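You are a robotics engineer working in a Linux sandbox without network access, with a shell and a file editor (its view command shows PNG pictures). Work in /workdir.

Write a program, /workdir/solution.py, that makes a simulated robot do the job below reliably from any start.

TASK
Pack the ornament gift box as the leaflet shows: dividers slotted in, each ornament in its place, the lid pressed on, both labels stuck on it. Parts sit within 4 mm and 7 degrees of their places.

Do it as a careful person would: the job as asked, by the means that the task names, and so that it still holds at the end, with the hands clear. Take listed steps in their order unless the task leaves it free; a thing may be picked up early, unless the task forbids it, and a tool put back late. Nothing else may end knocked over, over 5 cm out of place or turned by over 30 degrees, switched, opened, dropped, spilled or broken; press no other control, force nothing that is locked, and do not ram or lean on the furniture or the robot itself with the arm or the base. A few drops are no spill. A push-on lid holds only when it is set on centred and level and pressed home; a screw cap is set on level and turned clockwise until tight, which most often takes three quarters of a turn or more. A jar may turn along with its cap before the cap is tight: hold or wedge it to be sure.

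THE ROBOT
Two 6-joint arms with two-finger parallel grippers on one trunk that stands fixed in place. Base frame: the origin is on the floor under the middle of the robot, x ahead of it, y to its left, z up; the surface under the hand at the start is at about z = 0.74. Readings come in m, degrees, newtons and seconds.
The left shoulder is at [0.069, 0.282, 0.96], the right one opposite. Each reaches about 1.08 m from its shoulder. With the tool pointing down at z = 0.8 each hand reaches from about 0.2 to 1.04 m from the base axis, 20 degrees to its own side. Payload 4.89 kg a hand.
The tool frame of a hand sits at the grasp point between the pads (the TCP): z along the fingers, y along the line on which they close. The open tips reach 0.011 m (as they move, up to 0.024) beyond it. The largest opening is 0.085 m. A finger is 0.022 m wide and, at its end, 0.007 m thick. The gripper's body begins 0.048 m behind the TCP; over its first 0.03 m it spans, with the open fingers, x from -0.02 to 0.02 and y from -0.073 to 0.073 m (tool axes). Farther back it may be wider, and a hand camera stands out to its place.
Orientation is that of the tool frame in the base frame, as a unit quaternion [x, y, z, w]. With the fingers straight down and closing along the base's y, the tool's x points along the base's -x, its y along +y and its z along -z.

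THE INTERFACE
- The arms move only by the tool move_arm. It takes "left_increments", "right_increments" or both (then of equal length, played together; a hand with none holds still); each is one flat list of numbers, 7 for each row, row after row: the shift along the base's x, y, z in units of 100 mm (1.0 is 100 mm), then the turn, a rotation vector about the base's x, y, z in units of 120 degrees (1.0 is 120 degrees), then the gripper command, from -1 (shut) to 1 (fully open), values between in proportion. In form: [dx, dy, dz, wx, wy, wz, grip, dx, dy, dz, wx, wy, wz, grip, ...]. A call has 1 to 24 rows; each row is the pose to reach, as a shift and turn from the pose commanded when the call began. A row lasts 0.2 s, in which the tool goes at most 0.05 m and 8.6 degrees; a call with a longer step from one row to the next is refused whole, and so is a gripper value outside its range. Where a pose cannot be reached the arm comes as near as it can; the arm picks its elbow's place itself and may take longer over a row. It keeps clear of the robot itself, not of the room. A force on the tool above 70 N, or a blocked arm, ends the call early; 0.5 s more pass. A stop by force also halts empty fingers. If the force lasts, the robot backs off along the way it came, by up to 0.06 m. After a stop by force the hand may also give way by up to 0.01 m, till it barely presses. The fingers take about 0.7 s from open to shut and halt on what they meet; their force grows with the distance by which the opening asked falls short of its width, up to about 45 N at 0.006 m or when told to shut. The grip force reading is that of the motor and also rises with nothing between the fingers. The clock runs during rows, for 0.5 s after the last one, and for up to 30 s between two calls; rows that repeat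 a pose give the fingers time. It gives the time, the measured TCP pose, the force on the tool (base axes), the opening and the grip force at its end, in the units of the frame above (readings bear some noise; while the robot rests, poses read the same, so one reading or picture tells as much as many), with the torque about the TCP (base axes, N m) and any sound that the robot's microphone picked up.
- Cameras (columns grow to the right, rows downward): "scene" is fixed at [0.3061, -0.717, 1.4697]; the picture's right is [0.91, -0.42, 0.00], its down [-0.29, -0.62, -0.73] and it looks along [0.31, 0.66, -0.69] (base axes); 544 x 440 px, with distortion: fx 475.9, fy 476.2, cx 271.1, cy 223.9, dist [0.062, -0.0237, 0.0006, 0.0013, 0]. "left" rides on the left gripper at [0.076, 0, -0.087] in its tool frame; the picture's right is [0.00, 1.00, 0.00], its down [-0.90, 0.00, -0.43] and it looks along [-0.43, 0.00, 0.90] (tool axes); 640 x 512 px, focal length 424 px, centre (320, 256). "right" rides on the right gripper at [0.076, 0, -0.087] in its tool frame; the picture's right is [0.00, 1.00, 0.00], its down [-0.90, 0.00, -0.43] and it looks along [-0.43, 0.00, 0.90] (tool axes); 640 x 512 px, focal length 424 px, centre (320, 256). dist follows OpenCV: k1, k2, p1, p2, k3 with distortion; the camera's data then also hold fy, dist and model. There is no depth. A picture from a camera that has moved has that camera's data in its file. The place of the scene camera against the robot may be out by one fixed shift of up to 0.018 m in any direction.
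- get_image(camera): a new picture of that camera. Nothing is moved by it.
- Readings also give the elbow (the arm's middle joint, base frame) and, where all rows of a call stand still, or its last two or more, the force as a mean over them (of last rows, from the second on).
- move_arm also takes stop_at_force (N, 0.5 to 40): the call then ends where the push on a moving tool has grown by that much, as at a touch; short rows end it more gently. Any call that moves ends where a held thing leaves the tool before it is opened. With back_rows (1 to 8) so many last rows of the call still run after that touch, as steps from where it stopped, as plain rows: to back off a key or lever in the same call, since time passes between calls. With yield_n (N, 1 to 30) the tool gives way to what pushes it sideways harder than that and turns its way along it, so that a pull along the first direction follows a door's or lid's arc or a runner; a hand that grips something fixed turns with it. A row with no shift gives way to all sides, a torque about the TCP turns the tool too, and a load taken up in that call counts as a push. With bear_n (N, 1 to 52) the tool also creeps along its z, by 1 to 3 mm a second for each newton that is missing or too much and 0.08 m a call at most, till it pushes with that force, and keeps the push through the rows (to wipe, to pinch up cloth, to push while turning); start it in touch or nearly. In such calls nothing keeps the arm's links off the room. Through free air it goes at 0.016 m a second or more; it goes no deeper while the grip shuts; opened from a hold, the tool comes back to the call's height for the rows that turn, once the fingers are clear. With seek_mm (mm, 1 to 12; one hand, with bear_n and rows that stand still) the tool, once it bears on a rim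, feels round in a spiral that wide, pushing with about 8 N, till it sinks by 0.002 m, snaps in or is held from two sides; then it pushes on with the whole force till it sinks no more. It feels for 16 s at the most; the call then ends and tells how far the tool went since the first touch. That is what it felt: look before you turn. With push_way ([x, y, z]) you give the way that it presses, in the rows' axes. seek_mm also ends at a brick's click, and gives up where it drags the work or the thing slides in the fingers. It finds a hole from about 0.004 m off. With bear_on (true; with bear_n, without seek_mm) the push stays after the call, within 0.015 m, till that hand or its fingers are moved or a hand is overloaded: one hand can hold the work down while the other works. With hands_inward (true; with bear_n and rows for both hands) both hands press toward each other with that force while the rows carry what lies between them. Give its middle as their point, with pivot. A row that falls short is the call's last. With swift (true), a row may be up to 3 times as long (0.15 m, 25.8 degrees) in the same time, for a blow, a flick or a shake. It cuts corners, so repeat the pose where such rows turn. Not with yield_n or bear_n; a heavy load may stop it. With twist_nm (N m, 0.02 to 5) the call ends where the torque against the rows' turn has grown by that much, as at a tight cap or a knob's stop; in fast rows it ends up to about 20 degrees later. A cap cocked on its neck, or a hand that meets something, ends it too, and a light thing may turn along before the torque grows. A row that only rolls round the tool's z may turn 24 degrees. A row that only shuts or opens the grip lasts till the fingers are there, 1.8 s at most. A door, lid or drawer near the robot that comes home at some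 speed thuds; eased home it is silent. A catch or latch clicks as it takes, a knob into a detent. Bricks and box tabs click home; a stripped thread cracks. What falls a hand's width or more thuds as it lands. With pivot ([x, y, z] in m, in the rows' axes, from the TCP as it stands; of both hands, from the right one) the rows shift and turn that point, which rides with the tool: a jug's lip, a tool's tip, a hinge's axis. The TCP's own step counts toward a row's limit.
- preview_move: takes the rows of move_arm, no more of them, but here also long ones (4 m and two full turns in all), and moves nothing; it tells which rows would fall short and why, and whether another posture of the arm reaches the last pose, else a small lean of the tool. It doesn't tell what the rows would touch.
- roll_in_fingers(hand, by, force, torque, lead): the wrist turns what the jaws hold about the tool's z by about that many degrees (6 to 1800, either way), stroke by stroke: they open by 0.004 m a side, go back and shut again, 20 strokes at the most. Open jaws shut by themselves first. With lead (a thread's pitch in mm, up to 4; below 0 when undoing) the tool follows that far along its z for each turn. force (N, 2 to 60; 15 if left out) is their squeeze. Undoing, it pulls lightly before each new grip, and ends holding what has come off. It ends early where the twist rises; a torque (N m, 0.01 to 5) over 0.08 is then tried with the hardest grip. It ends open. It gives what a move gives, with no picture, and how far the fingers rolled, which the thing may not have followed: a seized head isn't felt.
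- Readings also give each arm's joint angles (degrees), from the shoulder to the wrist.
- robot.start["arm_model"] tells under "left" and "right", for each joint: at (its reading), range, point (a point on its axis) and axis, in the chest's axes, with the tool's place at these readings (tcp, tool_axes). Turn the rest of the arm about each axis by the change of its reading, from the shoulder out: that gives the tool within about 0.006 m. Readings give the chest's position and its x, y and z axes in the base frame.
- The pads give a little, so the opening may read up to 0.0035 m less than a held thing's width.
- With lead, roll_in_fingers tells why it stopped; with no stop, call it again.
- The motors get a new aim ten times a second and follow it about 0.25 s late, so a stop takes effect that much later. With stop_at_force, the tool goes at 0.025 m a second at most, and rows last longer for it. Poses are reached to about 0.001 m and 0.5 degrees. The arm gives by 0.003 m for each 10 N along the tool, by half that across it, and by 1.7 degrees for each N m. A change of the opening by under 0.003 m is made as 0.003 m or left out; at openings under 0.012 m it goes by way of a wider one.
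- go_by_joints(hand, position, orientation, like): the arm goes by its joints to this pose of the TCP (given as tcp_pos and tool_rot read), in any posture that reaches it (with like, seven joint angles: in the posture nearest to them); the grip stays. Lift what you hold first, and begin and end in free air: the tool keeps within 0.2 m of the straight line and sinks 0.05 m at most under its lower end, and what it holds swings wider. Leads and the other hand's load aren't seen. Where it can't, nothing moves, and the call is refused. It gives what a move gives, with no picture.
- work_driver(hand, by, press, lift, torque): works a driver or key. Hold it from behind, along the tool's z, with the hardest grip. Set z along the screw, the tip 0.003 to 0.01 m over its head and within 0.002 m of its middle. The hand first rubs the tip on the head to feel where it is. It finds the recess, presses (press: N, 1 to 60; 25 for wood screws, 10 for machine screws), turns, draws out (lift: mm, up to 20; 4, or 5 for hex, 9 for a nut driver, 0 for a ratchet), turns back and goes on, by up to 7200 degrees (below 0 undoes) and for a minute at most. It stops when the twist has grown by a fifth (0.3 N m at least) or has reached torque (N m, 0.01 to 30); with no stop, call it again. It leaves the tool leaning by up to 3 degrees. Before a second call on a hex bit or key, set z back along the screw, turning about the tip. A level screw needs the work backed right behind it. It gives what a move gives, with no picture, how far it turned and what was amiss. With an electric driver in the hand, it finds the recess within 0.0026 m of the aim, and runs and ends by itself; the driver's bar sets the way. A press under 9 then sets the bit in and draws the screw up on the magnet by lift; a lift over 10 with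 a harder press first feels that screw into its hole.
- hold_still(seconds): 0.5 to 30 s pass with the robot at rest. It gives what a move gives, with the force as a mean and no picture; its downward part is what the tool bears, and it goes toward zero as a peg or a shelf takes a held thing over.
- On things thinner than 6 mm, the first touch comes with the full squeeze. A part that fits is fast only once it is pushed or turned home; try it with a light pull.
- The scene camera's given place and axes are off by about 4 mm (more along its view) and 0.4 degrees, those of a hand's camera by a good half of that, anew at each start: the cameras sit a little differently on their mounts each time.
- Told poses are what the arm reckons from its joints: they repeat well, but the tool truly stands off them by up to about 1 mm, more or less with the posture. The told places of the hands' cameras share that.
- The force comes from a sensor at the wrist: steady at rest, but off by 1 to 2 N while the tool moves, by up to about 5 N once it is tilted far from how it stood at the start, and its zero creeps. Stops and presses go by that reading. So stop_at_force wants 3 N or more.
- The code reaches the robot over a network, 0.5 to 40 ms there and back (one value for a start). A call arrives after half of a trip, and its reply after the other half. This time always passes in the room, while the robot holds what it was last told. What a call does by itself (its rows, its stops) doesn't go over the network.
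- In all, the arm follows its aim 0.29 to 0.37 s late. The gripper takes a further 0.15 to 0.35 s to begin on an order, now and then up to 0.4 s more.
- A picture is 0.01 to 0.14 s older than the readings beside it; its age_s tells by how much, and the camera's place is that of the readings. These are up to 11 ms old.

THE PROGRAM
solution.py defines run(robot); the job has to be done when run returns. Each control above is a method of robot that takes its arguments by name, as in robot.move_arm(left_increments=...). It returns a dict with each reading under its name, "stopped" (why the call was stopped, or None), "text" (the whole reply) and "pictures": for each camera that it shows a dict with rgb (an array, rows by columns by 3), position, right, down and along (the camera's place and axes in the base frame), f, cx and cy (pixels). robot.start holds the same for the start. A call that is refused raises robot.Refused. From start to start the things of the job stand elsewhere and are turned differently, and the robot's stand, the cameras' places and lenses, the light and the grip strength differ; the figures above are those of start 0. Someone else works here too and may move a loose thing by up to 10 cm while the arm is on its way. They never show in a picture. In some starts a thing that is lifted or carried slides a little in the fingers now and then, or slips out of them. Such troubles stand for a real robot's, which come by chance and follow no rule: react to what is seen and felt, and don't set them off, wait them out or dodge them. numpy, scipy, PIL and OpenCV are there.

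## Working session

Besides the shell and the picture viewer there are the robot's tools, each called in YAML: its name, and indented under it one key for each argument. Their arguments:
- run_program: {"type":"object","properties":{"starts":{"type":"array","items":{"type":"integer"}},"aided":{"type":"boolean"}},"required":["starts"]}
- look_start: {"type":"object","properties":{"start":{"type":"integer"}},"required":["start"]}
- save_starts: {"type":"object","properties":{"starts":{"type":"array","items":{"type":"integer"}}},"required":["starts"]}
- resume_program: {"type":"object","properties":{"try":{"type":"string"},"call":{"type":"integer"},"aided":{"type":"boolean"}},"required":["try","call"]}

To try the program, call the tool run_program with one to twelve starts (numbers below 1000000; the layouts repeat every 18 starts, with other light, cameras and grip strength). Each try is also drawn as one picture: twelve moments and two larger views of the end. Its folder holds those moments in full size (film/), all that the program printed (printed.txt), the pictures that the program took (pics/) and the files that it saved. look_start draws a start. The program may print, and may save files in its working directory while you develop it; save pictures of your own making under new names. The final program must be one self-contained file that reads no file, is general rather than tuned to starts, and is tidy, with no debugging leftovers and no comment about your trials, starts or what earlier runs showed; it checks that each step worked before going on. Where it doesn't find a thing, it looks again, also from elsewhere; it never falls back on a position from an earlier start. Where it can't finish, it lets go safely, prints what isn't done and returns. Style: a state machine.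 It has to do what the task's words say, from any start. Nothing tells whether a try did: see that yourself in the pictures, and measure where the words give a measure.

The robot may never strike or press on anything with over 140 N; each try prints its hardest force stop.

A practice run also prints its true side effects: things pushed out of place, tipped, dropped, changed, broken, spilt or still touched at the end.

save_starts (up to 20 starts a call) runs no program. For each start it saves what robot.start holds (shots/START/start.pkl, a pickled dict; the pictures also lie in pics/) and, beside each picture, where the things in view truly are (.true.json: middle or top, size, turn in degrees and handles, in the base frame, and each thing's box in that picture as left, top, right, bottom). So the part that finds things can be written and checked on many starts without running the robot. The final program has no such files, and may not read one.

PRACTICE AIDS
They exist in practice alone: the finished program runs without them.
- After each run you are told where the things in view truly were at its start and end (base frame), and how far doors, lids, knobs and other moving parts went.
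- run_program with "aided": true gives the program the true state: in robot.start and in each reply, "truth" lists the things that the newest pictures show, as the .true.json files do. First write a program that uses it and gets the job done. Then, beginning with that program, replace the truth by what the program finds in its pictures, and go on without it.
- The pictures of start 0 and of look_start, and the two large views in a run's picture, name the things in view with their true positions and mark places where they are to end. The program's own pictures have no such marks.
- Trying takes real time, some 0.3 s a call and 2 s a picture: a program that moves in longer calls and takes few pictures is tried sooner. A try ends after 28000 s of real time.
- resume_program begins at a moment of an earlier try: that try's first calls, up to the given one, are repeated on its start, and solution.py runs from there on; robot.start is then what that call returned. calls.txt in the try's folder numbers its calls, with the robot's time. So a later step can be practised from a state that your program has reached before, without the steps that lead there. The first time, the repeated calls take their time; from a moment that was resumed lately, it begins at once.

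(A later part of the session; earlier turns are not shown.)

run_program:
  starts: [106,107,108,109,110,111,112,113,114,115,116,117]
  aided: true

```text
start 106: the program ran to its end; ended at 995 s after 529 calls; force stops 0; side effects: none; picture: runs/105_start106/film.png
truly, at the start (base frame, m): large kraft tray middle [0.394, 0.053, 0.762], turned -7.0 degrees; long divider middle [0.697, 0.093, 0.764], turned -89.0 degrees; short divider middle [0.731, 0.094, 0.764], turned -89.0 degrees; short divider middle [0.765, 0.095, 0.764], turned -89.0 degrees; red bauble middle [0.53, 0.471, 0.764], turned 17.0 degrees; red bauble middle [0.605, 0.204, 0.76], turned -4.0 degrees; gold bauble middle [0.622, 0.507, 0.76], turned 92.0 degrees; gold bauble middle [0.415, 0.396, 0.76], turned 83.0 degrees; red yarn ball middle [0.377, 0.518, 0.756], turned -66.0 degrees; red yarn ball middle [0.407, 0.261, 0.756], turned -101.0 degrees; gilded pine cone middle [0.628, 0.427, 0.759], turned -179.0 degrees; gilded pine cone middle [0.63, 0.307, 0.759], turned 1.0 degrees; berry sprig middle [0.606, 0.049, 0.754], turned 46.0 degrees; cinnamon bundle middle [0.761, 0.515, 0.755], turned -151.0 degrees; berry sprig middle [0.741, 0.345, 0.758], turned 12.0 degrees; cinnamon bundle middle [0.879, 0.399, 0.752], turned -89.0 degrees
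truly, at the end (base frame, m): large kraft tray middle [0.391, 0.052, 0.762], turned -7.0 degrees; long divider middle [0.39, 0.052, 0.762], turned 173.0 degrees; short divider middle [0.333, 0.059, 0.762], turned -96.0 degrees; short divider middle [0.447, 0.046, 0.762], turned -96.0 degrees; red bauble middle [0.482, 0.103, 0.763], turned -162.0 degrees; red bauble middle [0.299, 0.002, 0.763], turned 30.0 degrees; gold bauble middle [0.47, -0.017, 0.763], turned -5.0 degrees; gold bauble middle [0.313, 0.122, 0.763], turned 78.0 degrees; red yarn ball middle [0.471, 0.018, 0.76], turned -81.0 degrees; red yarn ball middle [0.31, 0.087, 0.76], turned -78.0 degrees; gilded pine cone middle [0.477, 0.067, 0.76], turned 82.0 degrees; gilded pine cone middle [0.304, 0.037, 0.76], turned -95.0 degrees; berry sprig middle [0.388, 0.031, 0.758], turned -97.0 degrees; cinnamon bundle middle [0.383, -0.008, 0.756], turned 173.0 degrees; berry sprig middle [0.395, 0.075, 0.758], turned 84.0 degrees; cinnamon bundle middle [0.398, 0.113, 0.756], turned -6.0 degrees
The box is packed.
calls 529 pics 107 t 994.8

start 107: the program ran to its end; ended at 1177 s after 584 calls; force stops 0; side effects: none; picture: runs/105_start107/film.png
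truly, at the start (base frame, m): large kraft tray middle [0.579, -0.003, 0.762], turned 167.0 degrees; long divider middle [0.848, -0.025, 0.764], turned -90.0 degrees; short divider middle [0.882, -0.025, 0.764], turned -90.0 degrees; short divider middle [0.916, -0.025, 0.764], turned -90.0 degrees; red bauble middle [0.562, 0.328, 0.756], turned -78.0 degrees; red bauble middle [0.778, -0.109, 0.76], turned -148.0 degrees; gold bauble middle [0.714, 0.331, 0.765], turned -166.0 degrees; gold bauble middle [0.792, 0.446, 0.76], turned -161.0 degrees; red yarn ball middle [0.598, 0.259, 0.756], turned 158.0 degrees; red yarn ball middle [0.508, 0.153, 0.756], turned -42.0 degrees; gilded pine cone middle [0.773, 0.32, 0.759], turned 180.0 degrees; gilded pine cone middle [0.773, 0.2, 0.759], turned 0.0 degrees; berry sprig middle [0.755, -0.009, 0.754], turned -20.0 degrees; cinnamon bundle middle [0.882, 0.297, 0.756], turned -177.0 degrees; berry sprig middle [0.869, 0.202, 0.758], turned 34.0 degrees; cinnamon bundle middle [1.011, 0.273, 0.752], turned -76.0 degrees
truly, at the end (base frame, m): large kraft tray middle [0.58, -0.004, 0.762], turned 167.0 degrees; long divider middle [0.58, -0.003, 0.762], turned 167.0 degrees; short divider middle [0.524, 0.01, 0.762], turned -103.0 degrees; short divider middle [0.635, -0.017, 0.762], turned -103.0 degrees; red bauble middle [0.678, 0.036, 0.763], turned 59.0 degrees; red bauble middle [0.482, -0.042, 0.763], turned 97.0 degrees; gold bauble middle [0.512, 0.076, 0.763], turned -79.0 degrees; gold bauble middle [0.651, -0.082, 0.763], turned 68.0 degrees; red yarn ball middle [0.657, -0.046, 0.76], turned 154.0 degrees; red yarn ball middle [0.503, 0.041, 0.76], turned -32.0 degrees; gilded pine cone middle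 [0.666, 0.003, 0.76], turned 76.0 degrees; gilded pine cone middle [0.492, -0.007, 0.76], turned -102.0 degrees; berry sprig middle [0.575, -0.024, 0.758], turned -103.0 degrees; cinnamon bundle middle [0.565, -0.062, 0.756], turned 166.0 degrees; berry sprig middle [0.587, 0.019, 0.758], turned 77.0 degrees; cinnamon bundle middle [0.594, 0.057, 0.756], turned -13.0 degrees
The box is packed.
calls 584 pics 117 t 1177.2

start 108: the program ran to its end; ended at 1047 s after 548 calls; force stops 0; side effects: none; picture: runs/105_start108/film.png
truly, at the start (base frame, m): large kraft tray middle [0.674, -0.017, 0.762], turned -93.0 degrees; long divider middle [0.795, -0.016, 0.764], turned -89.0 degrees; short divider middle [0.829, -0.016, 0.764], turned -89.0 degrees; short divider middle [0.863, -0.015, 0.764], turned -89.0 degrees; red bauble middle [0.613, 0.173, 0.764], turned 70.0 degrees; red bauble middle [0.479, 0.311, 0.76], turned 46.0 degrees; gold bauble middle [0.717, 0.26, 0.764], turned -2.0 degrees; gold bauble middle [0.827, 0.187, 0.764], turned -169.0 degrees; red yarn ball middle [0.83, 0.093, 0.756], turned 101.0 degrees; red yarn ball middle [0.407, 0.286, 0.756], turned -175.0 degrees; gilded pine cone middle [0.731, 0.326, 0.759], turned -180.0 degrees; gilded pine cone middle [0.732, 0.206, 0.759], turned 0.0 degrees; berry sprig middle [0.717, 0.413, 0.757], turned 57.0 degrees; cinnamon bundle middle [0.845, 0.329, 0.756], turned -90.0 degrees; berry sprig middle [0.509, 0.053, 0.754], turned 179.0 degrees; cinnamon bundle middle [1.006, 0.342, 0.752], turned -86.0 degrees
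truly, at the end (base frame, m): large kraft tray middle [0.673, -0.019, 0.762], turned -94.0 degrees; long divider middle [0.673, -0.018, 0.762], turned -94.0 degrees; short divider middle [0.677, 0.04, 0.762], turned 176.0 degrees; short divider middle [0.67, -0.075, 0.762], turned 177.0 degrees; red bauble middle [0.619, 0.069, 0.763], turned -17.0 degrees; red bauble middle [0.729, -0.109, 0.763], turned 158.0 degrees; gold bauble middle [0.608, -0.101, 0.763], turned 142.0 degrees; red yarn ball middle [0.704, 0.064, 0.76], turned 38.0 degrees; red yarn ball middle [0.643, -0.101, 0.76], turned 104.0 degrees; gilded pine cone middle [0.693, -0.103, 0.76], turned -5.0 degrees; gilded pine cone middle [0.654, 0.067, 0.76], turned 178.0 degrees; berry sprig middle [0.696, -0.021, 0.758], turned -4.0 degrees; cinnamon bundle middle [0.613, -0.014, 0.756], turned -94.0 degrees; berry sprig middle [0.652, -0.017, 0.758], turned 177.0 degrees; cinnamon bundle middle [0.735, -0.022, 0.756], turned -93.0 degrees; striped price label middle [0.626, 0.051, 0.786], turned -93.0 degrees
The box is packed.
calls 548 pics 110 t 1047.5

start 109: the program ran to its end; ended at 1129 s after 578 calls; force stops 0; side effects: none; picture: runs/105_start109/film.png
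truly, at the start (base frame, m): large kraft tray middle [0.718, -0.04, 0.762], turned -91.0 degrees; long divider middle [0.84, -0.054, 0.764], turned -100.0 degrees; short divider middle [0.874, -0.06, 0.764], turned -100.0 degrees; short divider middle [0.907, -0.066, 0.764], turned -100.0 degrees; red bauble middle [0.585, 0.425, 0.76], turned -40.0 degrees; red bauble middle [0.57, 0.105, 0.76], turned -2.0 degrees; gold bauble middle [0.462, 0.294, 0.76], turned -93.0 degrees; gold bauble middle [0.675, 0.185, 0.764], turned -102.0 degrees; red yarn ball middle [0.593, -0.073, 0.756], turned -86.0 degrees; red yarn ball middle [0.571, 0.207, 0.756], turned 78.0 degrees; gilded pine cone middle [0.773, 0.32, 0.759], turned 180.0 degrees; gilded pine cone middle [0.773, 0.2, 0.759], turned 0.0 degrees; berry sprig middle [0.856, 0.285, 0.758], turned 148.0 degrees; cinnamon bundle middle [0.903, 0.152, 0.756], turned -95.0 degrees; berry sprig middle [1.008, 0.29, 0.754], turned 35.0 degrees; cinnamon bundle middle [0.813, 0.462, 0.752], turned 32.0 degrees
truly, at the end (base frame, m): large kraft tray middle [0.719, -0.037, 0.762], turned -91.0 degrees; long divider middle [0.719, -0.036, 0.762], turned -91.0 degrees; short divider middle [0.72, 0.022, 0.762], turned 178.0 degrees; short divider middle [0.718, -0.093, 0.762], turned 179.0 degrees; red bauble middle [0.776, -0.123, 0.763], turned 172.0 degrees; red bauble middle [0.661, 0.051, 0.763], turned 7.0 degrees; gold bauble middle [0.657, -0.121, 0.763], turned 7.0 degrees; gold bauble middle [0.781, 0.048, 0.763], turned 171.0 degrees; red yarn ball middle [0.745, 0.046, 0.76], turned -144.0 degrees; red yarn ball middle [0.692, -0.12, 0.76], turned 0.0 degrees; gilded pine cone middle [0.742, -0.122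, 0.76], turned -2.0 degrees; gilded pine cone middle [0.696, 0.048, 0.76], turned 180.0 degrees; berry sprig middle [0.697, -0.035, 0.758], turned 179.0 degrees; cinnamon bundle middle [0.658, -0.036, 0.756], turned -92.0 degrees; berry sprig middle [0.741, -0.039, 0.758], turned -1.0 degrees; cinnamon bundle middle [0.78, -0.038, 0.756], turned 89.0 degrees
The box is packed.
calls 578 pics 117 t 1128.7

start 110: the program ran to its end; ended at 1119 s after 581 calls; force stops 0; side effects: none; picture: runs/105_start110/film.png
truly, at the start (base frame, m): large kraft tray middle [0.46, 0.019, 0.762], turned 175.0 degrees; long divider middle [0.673, -0.016, 0.764], turned -73.0 degrees; short divider middle [0.705, -0.006, 0.764], turned -73.0 degrees; short divider middle [0.738, 0.003, 0.764], turned -73.0 degrees; red bauble middle [0.395, 0.298, 0.76], turned -24.0 degrees; red bauble middle [0.645, 0.492, 0.756], turned 125.0 degrees; gold bauble middle [0.338, 0.161, 0.76], turned -31.0 degrees; gold bauble middle [0.508, 0.212, 0.764], turned 23.0 degrees; red yarn ball middle [0.727, 0.388, 0.76], turned 85.0 degrees; red yarn ball middle [0.717, 0.463, 0.756], turned 27.0 degrees; gilded pine cone middle [0.623, 0.37, 0.759], turned 180.0 degrees; gilded pine cone middle [0.623, 0.25, 0.759], turned 0.0 degrees; berry sprig middle [0.812, 0.305, 0.754], turned -7.0 degrees; cinnamon bundle middle [0.437, 0.448, 0.752], turned -158.0 degrees; berry sprig middle [0.678, 0.248, 0.758], turned 0.0 degrees; cinnamon bundle middle [0.741, 0.188, 0.756], turned 81.0 degrees
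truly, at the end (base frame, m): large kraft tray middle [0.462, 0.016, 0.762], turned 174.0 degrees; long divider middle [0.462, 0.016, 0.762], turned 174.0 degrees; short divider middle [0.405, 0.021, 0.762], turned -96.0 degrees; short divider middle [0.519, 0.01, 0.762], turned -95.0 degrees; red bauble middle [0.371, -0.036, 0.763], turned -18.0 degrees; red bauble middle [0.553, 0.067, 0.763], turned -133.0 degrees; gold bauble middle [0.382, 0.084, 0.763], turned -64.0 degrees; gold bauble middle [0.54, -0.052, 0.763], turned 91.0 degrees; red yarn ball middle [0.38, 0.048, 0.76], turned 82.0 degrees; red yarn ball middle [0.541, -0.017, 0.761], turned -41.0 degrees; gilded pine cone middle [0.547, 0.032, 0.76], turned 83.0 degrees; gilded pine cone middle [0.376, -0.001, 0.76], turned -94.0 degrees; berry sprig middle [0.464, 0.038, 0.758], turned 84.0 degrees; cinnamon bundle middle [0.468, 0.076, 0.756], turned 175.0 degrees; berry sprig middle [0.46, -0.007, 0.758], turned -95.0 degrees; cinnamon bundle middle [0.454, -0.046, 0.756], turned 174.0 degrees
The box is packed.
calls 581 pics 122 t 1118.9

start 111: the program ran to its end; ended at 1115 s after 554 calls; force stops 0; side effects: none; picture: runs/105_start111/film.png
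truly, at the start (base frame, m): large kraft tray middle [0.437, -0.062, 0.762], turned 95.0 degrees; long divider middle [0.659, -0.07, 0.764], turned -90.0 degrees; short divider middle [0.693, -0.07, 0.764], turned -90.0 degrees; short divider middle [0.727, -0.07, 0.764], turned -90.0 degrees; red bauble middle [0.377, 0.151, 0.76], turned 170.0 degrees; red bauble middle [0.598, 0.032, 0.76], turned -106.0 degrees; gold bauble middle [0.73, 0.046, 0.76], turned -179.0 degrees; gold bauble middle [0.74, 0.16, 0.764], turned 3.0 degrees; red yarn ball middle [0.427, 0.336, 0.756], turned -38.0 degrees; red yarn ball middle [0.718, 0.253, 0.76], turned -147.0 degrees; gilded pine cone middle [0.623, 0.32, 0.759], turned 180.0 degrees; gilded pine cone middle [0.623, 0.2, 0.759], turned 0.0 degrees; berry sprig middle [0.654, 0.407, 0.757], turned -150.0 degrees; cinnamon bundle middle [0.79, 0.402, 0.754], turned 58.0 degrees; berry sprig middle [0.524, 0.389, 0.758], turned -22.0 degrees; cinnamon bundle middle [0.876, 0.25, 0.752], turned -34.0 degrees
truly, at the end (base frame, m): large kraft tray middle [0.438, -0.064, 0.762], turned 94.0 degrees; long divider middle [0.439, -0.063, 0.762], turned -86.0 degrees; short divider middle [0.435, -0.006, 0.762], turned -176.0 degrees; short divider middle [0.443, -0.121, 0.762], turned -176.0 degrees; red bauble middle [0.506, -0.146, 0.763], turned 56.0 degrees; red bauble middle [0.373, 0.016, 0.763], turned -177.0 degrees; gold bauble middle [0.494, 0.024, 0.763], turned -166.0 degrees; gold bauble middle [0.385, -0.157, 0.763], turned -175.0 degrees; red yarn ball middle [0.458, 0.022, 0.76], turned -108.0 degrees; red yarn ball middle [0.421, -0.148, 0.76], turned 142.0 degrees; gilded pine cone middle [0.47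, -0.144, 0.76], turned 3.0 degrees; gilded pine cone middle [0.408, 0.017, 0.76], turned -175.0 degrees; berry sprig middle [0.461, -0.063, 0.758], turned 4.0 degrees; cinnamon bundle middle [0.501, -0.06, 0.756], turned -86.0 degrees; berry sprig middle [0.417, -0.066, 0.758], turned -176.0 degrees; cinnamon bundle middle [0.378, -0.068, 0.756], turned -86.0 degrees
The box is packed.
calls 554 pics 110 t 1114.8

start 112: the program ran to its end; ended at 1167 s after 591 calls; force stops 0; side effects: none; picture: runs/105_start112/film.png
truly, at the start (base frame, m): large kraft tray middle [0.58, -0.016, 0.762], turned -130.0 degrees; long divider middle [0.894, -0.064, 0.764], turned -90.0 degrees; short divider middle [0.928, -0.064, 0.764], turned -90.0 degrees; short divider middle [0.962, -0.064, 0.764], turned -90.0 degrees; red bauble middle [0.552, 0.286, 0.76], turned 63.0 degrees; red bauble middle [0.726, 0.196, 0.764], turned 8.0 degrees; gold bauble middle [0.784, 0.003, 0.76], turned 159.0 degrees; gold bauble middle [0.81, 0.098, 0.76], turned -7.0 degrees; red yarn ball middle [0.557, 0.189, 0.756], turned -68.0 degrees; red yarn ball middle [0.729, 0.39, 0.76], turned 122.0 degrees; gilded pine cone middle [0.815, 0.37, 0.759], turned 178.0 degrees; gilded pine cone middle [0.811, 0.25, 0.759], turned -2.0 degrees; berry sprig middle [0.638, 0.401, 0.757], turned 46.0 degrees; cinnamon bundle middle [1.117, 0.328, 0.752], turned -97.0 degrees; berry sprig middle [1.03, 0.25, 0.754], turned 27.0 degrees; cinnamon bundle middle [0.913, 0.184, 0.756], turned -153.0 degrees
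truly, at the end (base frame, m): large kraft tray middle [0.581, -0.014, 0.762], turned -130.0 degrees; long divider middle [0.581, -0.013, 0.762], turned -130.0 degrees; short divider middle [0.618, 0.031, 0.762], turned 140.0 degrees; short divider middle [0.544, -0.057, 0.762], turned 141.0 degrees; red bauble middle [0.572, -0.116, 0.763], turned 133.0 degrees; red bauble middle [0.588, 0.091, 0.763], turned -55.0 degrees; gold bauble middle [0.68, 0.013, 0.763], turned 146.0 degrees; gold bauble middle [0.48, -0.04, 0.763], turned 146.0 degrees; red yarn ball middle [0.653, 0.035, 0.76], turned 20.0 degrees; red yarn ball middle [0.508, -0.061, 0.76], turned -5.0 degrees; gilded pine cone middle [0.547, -0.093, 0.76], turned -41.0 degrees; gilded pine cone middle [0.614, 0.066, 0.76], turned 139.0 degrees; berry sprig middle [0.564, 0.002, 0.758], turned 140.0 degrees; cinnamon bundle middle [0.627, -0.054, 0.756], turned -130.0 degrees; berry sprig middle [0.597, -0.029, 0.758], turned -39.0 degrees; cinnamon bundle middle [0.533, 0.027, 0.756], turned 50.0 degrees
The box is packed.
calls 591 pics 114 t 1167.3

start 113: the program ran to its end; ended at 1252 s after 606 calls; force stops 0; side effects: none; picture: runs/105_start113/film.png
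truly, at the start (base frame, m): large kraft tray middle [0.637, -0.036, 0.762], turned 127.0 degrees; long divider middle [0.893, -0.009, 0.764], turned -87.0 degrees; short divider middle [0.927, -0.008, 0.764], turned -87.0 degrees; short divider middle [0.961, -0.006, 0.764], turned -87.0 degrees; red bauble middle [0.562, 0.324, 0.76], turned 161.0 degrees; red bauble middle [0.641, 0.254, 0.76], turned -29.0 degrees; gold bauble middle [0.687, 0.143, 0.764], turned 26.0 degrees; gold bauble middle [0.807, 0.116, 0.76], turned 96.0 degrees; red yarn ball middle [0.701, 0.41, 0.756], turned -96.0 degrees; red yarn ball middle [0.803, 0.25, 0.76], turned -25.0 degrees; gilded pine cone middle [0.824, 0.315, 0.759], turned 179.0 degrees; gilded pine cone middle [0.822, 0.195, 0.759], turned -1.0 degrees; berry sprig middle [1.027, 0.331, 0.754], turned -158.0 degrees; cinnamon bundle middle [0.794, 0.458, 0.752], turned -140.0 degrees; berry sprig middle [0.823, -0.094, 0.754], turned 157.0 degrees; cinnamon bundle middle [0.919, 0.284, 0.756], turned -152.0 degrees
truly, at the end (base frame, m): large kraft tray middle [0.638, -0.036, 0.762], turned 126.0 degrees; long divider middle [0.638, -0.035, 0.762], turned 126.0 degrees; short divider middle [0.604, 0.01, 0.762], turned 36.0 degrees; short divider middle [0.672, -0.082, 0.762], turned 37.0 degrees; red bauble middle [0.737, -0.068, 0.763], turned 81.0 degrees; red bauble middle [0.539, -0.002, 0.763], turned -75.0 degrees; gold bauble middle [0.634, 0.071, 0.763], turned -37.0 degrees; gold bauble middle [0.64, -0.14, 0.763], turned 61.0 degrees; red yarn ball middle [0.668, -0.118, 0.76], turned -148.0 degrees; red yarn ball middle [0.607, 0.047, 0.76], turned -67.0 degrees; gilded pine cone middle [0.706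, -0.088, 0.76], turned 35.0 degrees; gilded pine cone middle [0.568, 0.017, 0.76], turned -142.0 degrees; berry sprig middle [0.655, -0.022, 0.758], turned 37.0 degrees; cinnamon bundle middle [0.687, -0.001, 0.756], turned -53.0 degrees; berry sprig middle [0.62, -0.051, 0.758], turned -144.0 degrees; cinnamon bundle middle [0.589, -0.072, 0.756], turned 126.0 degrees
The box is packed.
calls 606 pics 124 t 1252.1

start 114: the program ran to its end; ended at 1130 s after 579 calls; force stops 0; side effects: none; picture: runs/105_start114/film.png
truly, at the start (base frame, m): large kraft tray middle [0.63, -0.041, 0.762], turned -10.0 degrees; long divider middle [0.838, -0.016, 0.764], turned -90.0 degrees; short divider middle [0.872, -0.016, 0.764], turned -90.0 degrees; short divider middle [0.906, -0.016, 0.764], turned -90.0 degrees; red bauble middle [0.571, 0.378, 0.76], turned 68.0 degrees; red bauble middle [0.657, 0.098, 0.76], turned 83.0 degrees; gold bauble middle [0.706, 0.23, 0.764], turned -105.0 degrees; gold bauble middle [0.502, 0.184, 0.76], turned -94.0 degrees; red yarn ball middle [0.761, 0.09, 0.756], turned -51.0 degrees; red yarn ball middle [0.559, 0.272, 0.756], turned -1.0 degrees; gilded pine cone middle [0.773, 0.32, 0.759], turned 180.0 degrees; gilded pine cone middle [0.773, 0.2, 0.759], turned 0.0 degrees; berry sprig middle [0.858, 0.456, 0.754], turned -62.0 degrees; cinnamon bundle middle [0.842, 0.33, 0.756], turned -92.0 degrees; berry sprig middle [0.828, 0.198, 0.758], turned 0.0 degrees; cinnamon bundle middle [0.993, 0.295, 0.752], turned 132.0 degrees
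truly, at the end (base frame, m): large kraft tray middle [0.631, -0.045, 0.762], turned -11.0 degrees; long divider middle [0.632, -0.045, 0.762], turned 169.0 degrees; short divider middle [0.576, -0.035, 0.762], turned -101.0 degrees; short divider middle [0.689, -0.056, 0.762], turned -100.0 degrees; red bauble middle [0.726, -0.001, 0.763], turned -44.0 degrees; red bauble middle [0.537, -0.088, 0.763], turned 67.0 degrees; gold bauble middle [0.704, -0.12, 0.763], turned 99.0 degrees; gold bauble middle [0.557, 0.03, 0.763], turned -82.0 degrees; red yarn ball middle [0.55, -0.005, 0.76], turned -40.0 degrees; red yarn ball middle [0.708, -0.084, 0.76], turned 2.0 degrees; gilded pine cone middle [0.717, -0.035, 0.76], turned 79.0 degrees; gilded pine cone middle [0.543, -0.053, 0.76], turned -99.0 degrees; berry sprig middle [0.636, -0.023, 0.758], turned 80.0 degrees; cinnamon bundle middle [0.619, -0.105, 0.756], turned -11.0 degrees; berry sprig middle [0.628, -0.067, 0.758], turned -100.0 degrees; cinnamon bundle middle [0.642, 0.015, 0.756], turned 170.0 degrees
The box is packed.
calls 579 pics 118 t 1130.3

start 115: the program ran to its end; ended at 1061 s after 556 calls; force stops 0; side effects: none; picture: runs/105_start115/film.png
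truly, at the start (base frame, m): large kraft tray middle [0.67, 0.025, 0.762], turned -90.0 degrees; long divider middle [0.794, 0.014, 0.764], turned -95.0 degrees; short divider middle [0.828, 0.011, 0.764], turned -95.0 degrees; short divider middle [0.862, 0.009, 0.764], turned -95.0 degrees; red bauble middle [0.493, 0.402, 0.76], turned -143.0 degrees; red bauble middle [0.663, 0.25, 0.766], turned -90.0 degrees; gold bauble middle [0.409, 0.154, 0.76], turned -32.0 degrees; gold bauble middle [0.643, 0.189, 0.764], turned -60.0 degrees; red yarn ball middle [0.824, 0.358, 0.76], turned 122.0 degrees; red yarn ball middle [0.831, 0.427, 0.76], turned 52.0 degrees; gilded pine cone middle [0.723, 0.37, 0.759], turned 180.0 degrees; gilded pine cone middle [0.723, 0.25, 0.759], turned 0.0 degrees; berry sprig middle [0.527, 0.071, 0.754], turned 9.0 degrees; cinnamon bundle middle [0.737, 0.506, 0.752], turned 39.0 degrees; berry sprig middle [0.817, 0.24, 0.758], turned 97.0 degrees; cinnamon bundle middle [0.994, 0.297, 0.752], turned 141.0 degrees
truly, at the end (base frame, m): large kraft tray middle [0.669, 0.025, 0.762], turned -89.0 degrees; long divider middle [0.669, 0.026, 0.762], turned -89.0 degrees; short divider middle [0.669, 0.083, 0.762], turned -180.0 degrees; short divider middle [0.67, -0.031, 0.762], turned -179.0 degrees; red bauble middle [0.729, -0.059, 0.763], turned -41.0 degrees; red bauble middle [0.608, 0.109, 0.763], turned -170.0 degrees; gold bauble middle [0.609, -0.061, 0.763], turned 108.0 degrees; gold bauble middle [0.729, 0.109, 0.763], turned 159.0 degrees; red yarn ball middle [0.692, 0.109, 0.76], turned 26.0 degrees; red yarn ball middle [0.645, -0.06, 0.76], turned -38.0 degrees; gilded pine cone middle [0.695, -0.058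, 0.76], turned -1.0 degrees; gilded pine cone middle [0.644, 0.109, 0.76], turned -179.0 degrees; berry sprig middle [0.646, 0.024, 0.758], turned -179.0 degrees; cinnamon bundle middle [0.73, 0.025, 0.756], turned -89.0 degrees; berry sprig middle [0.69, 0.028, 0.758], turned 0.0 degrees; cinnamon bundle middle [0.607, 0.024, 0.756], turned -90.0 degrees
The box is packed.
calls 556 pics 110 t 1061.3

start 116: the program ran to its end; ended at 1137 s after 567 calls; force stops 0; side effects: none; picture: runs/105_start116/film.png
truly, at the start (base frame, m): large kraft tray middle [0.662, -0.011, 0.762], turned 5.0 degrees; long divider middle [0.829, -0.058, 0.764], turned -79.0 degrees; short divider middle [0.862, -0.052, 0.764], turned -79.0 degrees; short divider middle [0.896, -0.045, 0.764], turned -79.0 degrees; red bauble middle [0.995, 0.304, 0.76], turned -84.0 degrees; red bauble middle [0.746, 0.421, 0.76], turned -143.0 degrees; gold bauble middle [0.46, 0.214, 0.76], turned 66.0 degrees; gold bauble middle [0.592, 0.231, 0.76], turned 51.0 degrees; red yarn ball middle [0.892, 0.118, 0.756], turned -155.0 degrees; red yarn ball middle [0.488, 0.34, 0.756], turned -113.0 degrees; gilded pine cone middle [0.773, 0.32, 0.759], turned 180.0 degrees; gilded pine cone middle [0.773, 0.2, 0.759], turned 0.0 degrees; berry sprig middle [0.828, 0.324, 0.758], turned 0.0 degrees; cinnamon bundle middle [1.004, 0.39, 0.752], turned 144.0 degrees; berry sprig middle [0.573, 0.432, 0.754], turned -12.0 degrees; cinnamon bundle middle [0.917, 0.214, 0.756], turned 178.0 degrees
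truly, at the end (base frame, m): large kraft tray middle [0.664, -0.013, 0.762], turned 5.0 degrees; long divider middle [0.664, -0.012, 0.762], turned -175.0 degrees; short divider middle [0.721, -0.008, 0.762], turned -85.0 degrees; short divider middle [0.607, -0.018, 0.762], turned -85.0 degrees; red bauble middle [0.584, -0.08, 0.763], turned 66.0 degrees; red bauble middle [0.744, 0.055, 0.763], turned 89.0 degrees; gold bauble middle [0.573, 0.041, 0.763], turned 98.0 degrees; gold bauble middle [0.755, -0.065, 0.763], turned 109.0 degrees; red yarn ball middle [0.75, -0.03, 0.76], turned -139.0 degrees; red yarn ball middle [0.579, 0.006, 0.76], turned -88.0 degrees; gilded pine cone middle [0.583, -0.045, 0.76], turned -84.0 degrees; gilded pine cone middle [0.743, 0.019, 0.76], turned 93.0 degrees; berry sprig middle [0.663, 0.01, 0.758], turned 95.0 degrees; cinnamon bundle middle [0.669, -0.074, 0.756], turned -176.0 degrees; berry sprig middle [0.665, -0.035, 0.758], turned -85.0 degrees; cinnamon bundle middle [0.658, 0.048, 0.756], turned -175.0 degrees
The box is packed.
calls 567 pics 115 t 1137.3

start 117: the program ran to its end; ended at 1057 s after 563 calls; force stops 0; side effects: none; picture: runs/105_start117/film.png
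truly, at the start (base frame, m): large kraft tray middle [0.579, -0.052, 0.762], turned 3.0 degrees; long divider middle [0.774, -0.123, 0.764], turned -108.0 degrees; short divider middle [0.806, -0.133, 0.764], turned -108.0 degrees; short divider middle [0.839, -0.143, 0.764], turned -108.0 degrees; red bauble middle [0.586, 0.366, 0.764], turned -52.0 degrees; red bauble middle [0.85, 0.432, 0.76], turned -161.0 degrees; gold bauble middle [0.624, 0.152, 0.76], turned 83.0 degrees; gold bauble middle [0.496, 0.169, 0.76], turned -129.0 degrees; red yarn ball middle [0.748, 0.091, 0.756], turned -80.0 degrees; red yarn ball middle [0.589, 0.167, 0.76], turned -90.0 degrees; gilded pine cone middle [0.723, 0.32, 0.759], turned 180.0 degrees; gilded pine cone middle [0.723, 0.2, 0.759], turned 0.0 degrees; berry sprig middle [0.914, 0.316, 0.754], turned -24.0 degrees; cinnamon bundle middle [0.787, 0.323, 0.756], turned -74.0 degrees; berry sprig middle [0.778, 0.198, 0.758], turned 0.0 degrees; cinnamon bundle middle [0.837, 0.197, 0.756], turned -90.0 degrees
truly, at the end (base frame, m): large kraft tray middle [0.582, -0.053, 0.762], turned 2.0 degrees; long divider middle [0.583, -0.053, 0.762], turned -178.0 degrees; short divider middle [0.64, -0.05, 0.762], turned -88.0 degrees; short divider middle [0.525, -0.055, 0.762], turned -88.0 degrees; red bauble middle [0.664, 0.011, 0.763], turned 119.0 degrees; red bauble middle [0.497, -0.117, 0.763], turned -84.0 degrees; gold bauble middle [0.493, 0.003, 0.763], turned 122.0 degrees; gold bauble middle [0.671, -0.109, 0.763], turned 87.0 degrees; red yarn ball middle [0.497, -0.031, 0.76], turned -50.0 degrees; red yarn ball middle [0.667, -0.074, 0.76], turned -62.0 degrees; gilded pine cone middle [0.499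, -0.082, 0.76], turned -86.0 degrees; gilded pine cone middle [0.664, -0.025, 0.76], turned 91.0 degrees; berry sprig middle [0.583, -0.075, 0.758], turned -88.0 degrees; cinnamon bundle middle [0.584, -0.113, 0.756], turned 2.0 degrees; berry sprig middle [0.581, -0.03, 0.758], turned 92.0 degrees; cinnamon bundle middle [0.579, 0.008, 0.756], turned 2.0 degrees
The box is packed.
calls 563 pics 115 t 1057.4
```

```bash
cd /workdir && python3 judge.py 105; python3 sm.py 105 | cut -c1-220; cat sm.py
```

```text
105_start106 12
105_start107 12
105_start108 12
105_start109 12
105_start110 12
105_start111 12 gold(3.3,-2.1 a0 t51)
105_start112 12 red(-1.3,-3.6 a0 t51)
105_start113 12
105_start114 12
105_start115 12
105_start116 12
105_start117 12
red 24 mean [-0.5 -1.2  0.  49.6] sd [0.9 1.  0.  1.3] max 3.8
gold 24 mean [-0.1 -0.9  0.  49.5] sd [1.4 0.8 0.  1.2] max 3.9
yarn 24 mean [-0.   0.   0.  39.8] sd [ 1.   0.9  0.  45. ] max 2.9
cone 24 mean [-0.2 -0.  -0.1 90. ] sd [1.  0.8 1.4 0. ] max 2.4
sprig 24 mean [0.3 0.6 0.1 0. ] sd [1.1 0.9 0.4 0. ] max 2.8
cinnamon 24 mean [ 0.4  0.8 -0.1  0. ] sd [0.8 0.9 0.5 0. ] max 3.0
105_start106 4:1,-0 | 5:0,-0 | 6:1,0 | 7:0,0 | 8:1,-1 | 9:-2,-1 | 10:1,-2 | 11:-1,-2 | 12:2,0 | 13:0,0 | 14:0,0 | 15:-1,1 | 16:s1.9,0.0 | 17:s1.3,0.0 | 18:s1.3,0.0 | 19:s1.9,0.0 | 21:s0.9,0.0 | 22:s0.6,0.0
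105_start107 4:1,-1 | 5:1,-1 | 6:1,1 | 7:-1,-0 | 8:-0,-1 | 9:-2,-0 | 10:2,-1 | 11:-3,-2 t46 A1 | 12:2,-0 | 13:-0,1 A1 | 14:0,-0 | 15:-2,1 | 16:s2.6,0.0 | 17:s1.5,0.0 | 18:s1.2,0.0 | 19:s2.8,0.0 | 20:<it caught on the tra
105_start108 4:1,1 | 5:1,1 | 6:-0,2 | 7:-0,-0 | 8:1,1 | 9:-2,-1 | 10:1,-3 | 11:-4,-1 | 12:1,-0 | 13:0,1 A1 | 14:-0,0 | 15:-1,2 | 16:s0.1,0.0 | 17:s1.2,0.0 | 18:s2.5,0.0 | 19:s0.9,0.0 | 21:s1.7,0.0 | 22:s0.8,0.0
105_start109 4:1,-0 | 5:-0,1 | 6:-1,-1 | 7:0,0 F1 | 8:3,-1 | 9:-2,-1 | 10:2,-0 | 11:0,-1 | 12:-1,1 | 13:1,1 A1 | 14:0,0 | 15:-2,0 A1 | 16:s0.8,0.0 | 17:s0.8,0.0 | 18:s0.5,0.0 | 19:s2.5,0.0 | 21:s0.8,0.0 | 22:s0.2,0.0
105_start110 4:0,2 | 5:-0,0 | 6:-0,-1 | 7:1,1 F1 <the left arm stopped in row 6 (left hand):> LEFT5 | 8:1,-3 | 9:-2,-1 | 10:-0,1 | 11:-1,-1 A1 | 12:1,1 | 13:0,-1 | 14:-1,1 | 15:0,0 | 16:s1.8,0.0 | 17:s1.0,0.0 | 18:s1.7,0
105_start111 4:-1,0 | 5:2,0 C2 | 6:0,0 LEFT1 | 7:2,-1 | 8:-0,-0 | 9:-4,-1 | 10:1,-1 | 11:-1,-1 | 12:0,-0 | 13:-0,1 | 14:0,-1 | 15:-1,1 | 16:s2.0,0.0 | 17:s2.3,0.0 | 18:s1.9,0.0 | 19:s0.7,0.0 | 21:s1.7,0.0 | 22:s1.5,0.0
105_start112 4:-1,-0 C2 | 5:-0,-0 | 6:-0,0 C2 LEFT2 | 7:1,-0 LEFT1 | 8:-0,-1 | 9:0,-1 | 10:0,-1 | 11:0,-1 | 12:1,0 | 13:-2,1 A1 | 14:2,1 | 15:-1,1 A1 | 16:s2.1,0.0 | 17:s2.7,0.0 | 18:s1.4,0.0 | 19:s2.3,0.0 | 21:s0.8,0.0 
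105_start113 2:F1 <the left arm stopped in row 6 (left hand):> LEFT2 | 3:F1 <the left arm stopped in row 6 (left hand):> LEFT2 | 4:2,1 | 5:2,-1 | 6:2,-0 | 7:0,1 | 8:4,-1 | 9:0,-0 | 10:3,-2 | 11:-1,-2 | 12:1,0 | 13:-1,-1 
105_start114 4:1,-1 | 5:1,-1 | 6:2,-0 | 7:1,1 | 8:1,-1 | 9:-1,-0 | 10:-0,-1 | 11:-2,-2 | 12:1,1 | 13:-1,-0 A1 | 14:-1,2 | 15:-1,-0 A1 | 16:s2.2,0.0 | 17:s0.5,0.0 | 18:s2.3,0.0 | 19:s2.1,0.0 | 21:s2.1,0.0 | 22:s1.4,0.0
105_start115 4:1,0 | 5:1,-1 | 6:1,-2 | 7:0,0 C2 | 8:-0,-2 | 9:-1,1 | 10:-0,1 | 11:0,-2 | 12:0,2 A1 | 13:0,-1 | 14:0,1 | 15:3,-2 | 16:s3.3,0.0 | 17:s0.8,0.0 | 18:s1.9,0.0 | 19:s2.8,0.0 | 21:s0.9,0.0 | 22:s1.2,0.0
105_start116 4:-2,0 C2 | 5:0,0 | 6:0,-0 | 7:1,2 | 8:2,-2 | 9:-1,0 | 10:2,-1 | 11:-1,-2 | 12:0,1 | 13:-0,-0 A1 | 14:1,1 | 15:-1,0 | 16:s0.9,0.0 | 17:s0.7,0.0 | 18:s1.0,0.0 | 19:s1.3,0.0 | 21:s0.8,0.0 | 22:s0.0,0.0
105_start117 4:-1,0 | 5:-0,0 | 6:-1,-1 | 7:-0,0 | 8:2,-2 A1 | 9:-3,-2 | 10:-0,-0 | 11:-3,-1 | 12:-1,1 | 13:-0,-0 F1 | 14:-0,1 F1 | 15:-1,0 | 16:s1.0,0.0 | 17:s2.1,0.0 | 18:s2.6,0.0 | 19:s1.7,0.0 | 21:s1.7,0.0 LEFT1 | 22:
import re,glob,sys
for d in sorted(glob.glob('/workdir/runs/%03d_*'%int(sys.argv[1].split(':')[0])),key=lambda d:int(d.split('start')[1])):
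    if ':' in sys.argv[1] and not d.endswith('start'+sys.argv[1].split(':')[1]): continue
    out=[]
    for blk in open(d+'/log.txt').read().split('\n#'):
        i=blk.lstrip('#').split()[0]; o=[]
        done=[l for l in blk.splitlines() if 'check>done' in l]
        if done:
            m=re.search(r'TRUE \[([^]]*)\] tilt (\d+)',done[0]) or re.search(r'LAB \[([^]]*)\]()',done[0]) or re.search(r'err \[([^]]*)\]()',done[0].replace('trayerr',''))
            if m: o.append(','.join('%.0f'%float(x) for x in m[1].split()[:2])+(' y%.0f'%float(m[1].split()[2]) if abs(float(m[1].split()[2]))>2.5 else '')+(' t'+m[2] if i in('8','9','10','11') and m[2] and abs(int(m[2])-50)>3 or i in('12','13','14','15') and m[2] not in('0','') else ''))
            elif 'seen' in done[0]: o.append('s'+','.join(done[0].split('seen ')[1].split()[:2]))
        else: o.append('FAIL')
        for k,c in (('A','set_aside>'),('R','make_room>'),('U','turn_up>'),('C','correct>'),('S','search>'),('F','>find')):
            n=blk.count(c)-(blk.count('set_aside>find')+blk.count('search>find')+blk.count('make_room>find')+blk.count('turn_up>find') if k=='F' else 0)
            if n>(k=='C'): o.append(k+str(n))
        tr=[re.sub(r'^the [\w ]+: ','',l)[:42] for l in blk.splitlines() if l.startswith('the ')]
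        o+=['<%s>'%t+('x%d'%tr.count(t) if tr.count(t)>1 else '') for t in dict.fromkeys(tr)]
        if 'left the tool' in blk: o.append('LEFT%d'%blk.count('left the tool'))
        if 'passed its limit' in blk or 'blocked' in blk: o.append('HIT')
        if 'Traceback' in blk: o.append('CRASH')
        if o: out.append(i+':'+' '.join(o))
    print(d.split('/')[-1],' | '.join(out))
```

```bash
cd /workdir && for s in 111 112; do echo "== $s"; sed -n '/^#8 /,/^#12 /p;/^#16/,$p' runs/105_start$s/log.txt | grep -v 'find>pick\|pick>place' | sed 's/cpu [0-9]* //' | cut -c1-150; done; echo; sed -n '/^#20/,/^#21/p' runs/105_start107/log.txt | cut -c1-200; sed -n '/^#2 /,/^#4 /p' runs/105_start113/log.txt | cut -c1-200
```

```text
== 111
#8 the first gold bauble  @235 t=480
   place>check @251 trayerr [-0.8 -0.2 -0. ]
   check>done @253 err [-2.1  0.2  0. ] seen 2.1 0.0 trayerr [-0.7 -0.  -0.1] TRUE [-0.4 -0.3  0. ] tilt 49
#9 the second gold bauble  @253 t=508
   place>check @270 trayerr [-0.5  0.6 -0.1]
   check>done @272 err [-2.  -0.9  0. ] seen 2.2 0.0 trayerr [-0.7  0.7 -0.1] TRUE [-3.7 -1.   0. ] tilt 50
#10 the first red bauble  @272 t=541
   place>check @288 trayerr [-0.6 -0.  -0.1]
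   check>done @290 err [-1.5 -1.6  0. ] seen 2.1 0.0 trayerr [-0.8  0.2 -0. ] TRUE [ 1.1 -1.1  0. ] tilt 50
#11 the second red bauble  @290 t=571
   place>check @306 trayerr [-0.8  0.1 -0.1]
   check>done @308 err [ 0.5 -0.2  0. ] seen 0.6 0.0 trayerr [-0.7  0.  -0.1] TRUE [-1.1 -1.1  0. ] tilt 49
#12 the first cinnamon bundle  @308 t=602
#16 straightening the first gold bauble  @423 t=833
   find>check @423 cpu 0
   check>done @425 seen 2.0 0.0 TRUE [-1.8 -0.5  0.  49. ] back [-0.1 -0.3  0. ] trayerr [-0.9 -0.5 -0.1]
#17 straightening the second gold bauble  @425 t=835
   find>check @425 cpu 0
   check>done @427 seen 2.3 0.0 TRUE [ 2.2 -1.1  0.  50. ] back [-0.2  0.3  0. ] trayerr [-0.6 -0.3 -0.1]
#18 straightening the first red bauble  @427 t=838
   find>check @427 cpu 0
   check>done @429 seen 1.9 0.0 TRUE [-0.6 -1.   0.  50. ] back [ 0.  -0.4  0. ] trayerr [-0.7 -0.6 -0.1]
#19 straightening the second red bauble  @429 t=841
   find>check @429 cpu 0
   check>done @431 seen 0.7 0.0 TRUE [-0.6 -1.   0.  49. ] back [-0.1  0.3  0. ] trayerr [-0.8 -0.3 -0.1]
#20 the lid  @431 t=843
      heard 453 snap
   place>check @456 trayerr [ 0.5 -0.9 -0.5]
   check>done @458 trayerr [ 0.6 -1.  -0.6]
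#21 the price label  @458 t=888
   place>check @504 trayerr [-0.7 -0.  -0.1]
   check>done @506 seen 1.7 0.0 trayerr [-1.   0.2 -0.2]
#22 the caution label  @506 t=999
   place>check @549 trayerr [-0.9 -0.2 -0.1]
   check>done @553 seen 1.5 0.0 trayerr [ 0.  -1.8 -0.4]
The box is packed.
calls 554 pics 110 t 1114.8
== 112
#8 the first gold bauble  @251 t=507
   place>check @267 trayerr [ 1.  -0.4  0. ]
   check>done @269 err [-1.6 -1.1  0. ] seen 2.0 0.0 trayerr [ 1.2 -0.2  0.1] TRUE [-0.1 -1.4  0. ] tilt 50
#9 the second gold bauble  @269 t=534
   place>check @286 trayerr [ 0.7 -0.4  0.1]
   check>done @288 err [ 2.6 -1.   0. ] seen 2.8 0.0 trayerr [ 0.8 -0.4  0.1] TRUE [ 0.1 -1.4  0. ] tilt 50
#10 the first red bauble  @288 t=565
   place>check @304 trayerr [ 0.8 -0.4  0.1]
   check>done @306 err [-0.8 -0.3  0. ] seen 0.9 0.0 trayerr [ 0.9 -0.1  0. ] TRUE [ 0.5 -0.6  0. ] tilt 49
#11 the second red bauble  @306 t=596
   place>check @322 trayerr [ 1.  -0.3  0.1]
   check>done @324 err [ 2.1 -1.1  0. ] seen 2.4 0.0 trayerr [ 0.8 -0.5  0. ] TRUE [ 0.3 -1.2  0. ] tilt 50
#12 the first cinnamon bundle  @324 t=627
#16 straightening the first gold bauble  @462 t=906
   find>check @462 cpu 0
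   check>done @465 seen 2.1 0.0 TRUE [-1.8 -1.3  0.  50. ] back [-0.1 -0.2  0. ] trayerr [ 0.7 -0.2  0.1]
#17 straightening the second gold bauble  @465 t=914
   find>check @465 cpu 0
   check>done @467 seen 2.7 0.0 TRUE [-1.8 -1.3  0.  50. ] back [-0.1 -0.1  0. ] trayerr [ 0.8 -0.2  0.1]
#18 straightening the first red bauble  @467 t=917
   find>check @467 cpu 0
   check>done @469 seen 1.4 0.0 TRUE [-1.  -0.7  0.  49. ] back [0.5 0.3 0. ] trayerr [ 0.7 -0.2  0.1]
#19 straightening the second red bauble  @469 t=920
   find>check @469 cpu 0
   check>done @471 seen 2.3 0.0 TRUE [-1.8 -1.3  0.  50. ] back [-0.5  0.5  0. ] trayerr [ 0.8 -0.3  0.1]
#20 the lid  @471 t=922
      heard 493 snap
   place>check @496 trayerr [-1.6 -0.4  0.5]
   check>done @498 trayerr [-1.4 -0.2  0.4]
#21 the price label  @498 t=966
   place>check @542 trayerr [-1.  -0.3  0.4]
   check>done @544 seen 0.8 0.0 trayerr [-2.   0.7  0.7]
#22 the caution label  @544 t=1064
   place>check @588 trayerr [-1.5 -0.4  0.7]
   check>done @590 seen 1.9 0.0 trayerr [-0.9  0.6  0.6]
The box is packed.
calls 591 pics 114 t 1167.3

#20 the lid  @453 t=913
   find>pick @456 cpu 1 lid [ 767.7 -291.9  770. ] y-78 p0.0 r0.0
   pick>place @464 cpu 0 right lean 0 yaw 12 open 60 w 38.8 
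the lid: it caught on the tray's rim
   recover>place @471 cpu 0
      heard 487 snap
   place>check @490 cpu 2 trayerr [-0.2  0.3  0.6]
   check>done @492 cpu 0 trayerr [ 0.  -0.4 -0.4]
#21 the price label  @492 t=974
#2 the first short divider  @70 t=163
   find>pick @72 cpu 0
      ! 81 stopped in row 6 (left hand): the held thing left the tool; the commanded pose is now the  w 0.0
the first short divider: the left arm stopped in row 6 (left hand): the held thing left the tool
   recover>find @82 cpu 0
   find>pick @92 cpu 17 LOOSE p-0 r-0 z23 e1.4 t0
   pick>place @101 cpu 1 left lean 15 yaw -87 open 18 w 2.9 
   place>check @111 cpu 0 trayerr [1.2 0.3 0.2]
   check>done @119 cpu 0 trayerr [ 0.7 -0.2  0.5]
#3 the second short divider  @119 t=275
   find>pick @121 cpu 0
      ! 129 stopped in row 6 (left hand): the held thing left the tool; the commanded pose is now the  w 0.0
the second short divider: the left arm stopped in row 6 (left hand): the held thing left the tool
   recover>find @130 cpu 0
   find>pick @140 cpu 20 LOOSE p-1 r1 z22 e2.0 t0
   pick>place @149 cpu 0 left lean 29 yaw -86 open 18 w 2.9 
   place>check @159 cpu 0 trayerr [1.  1.1 0.5]
   check>done @167 cpu 0 trayerr [1.1 0.5 0.2]
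#4 the first pine cone  @167 t=388
```

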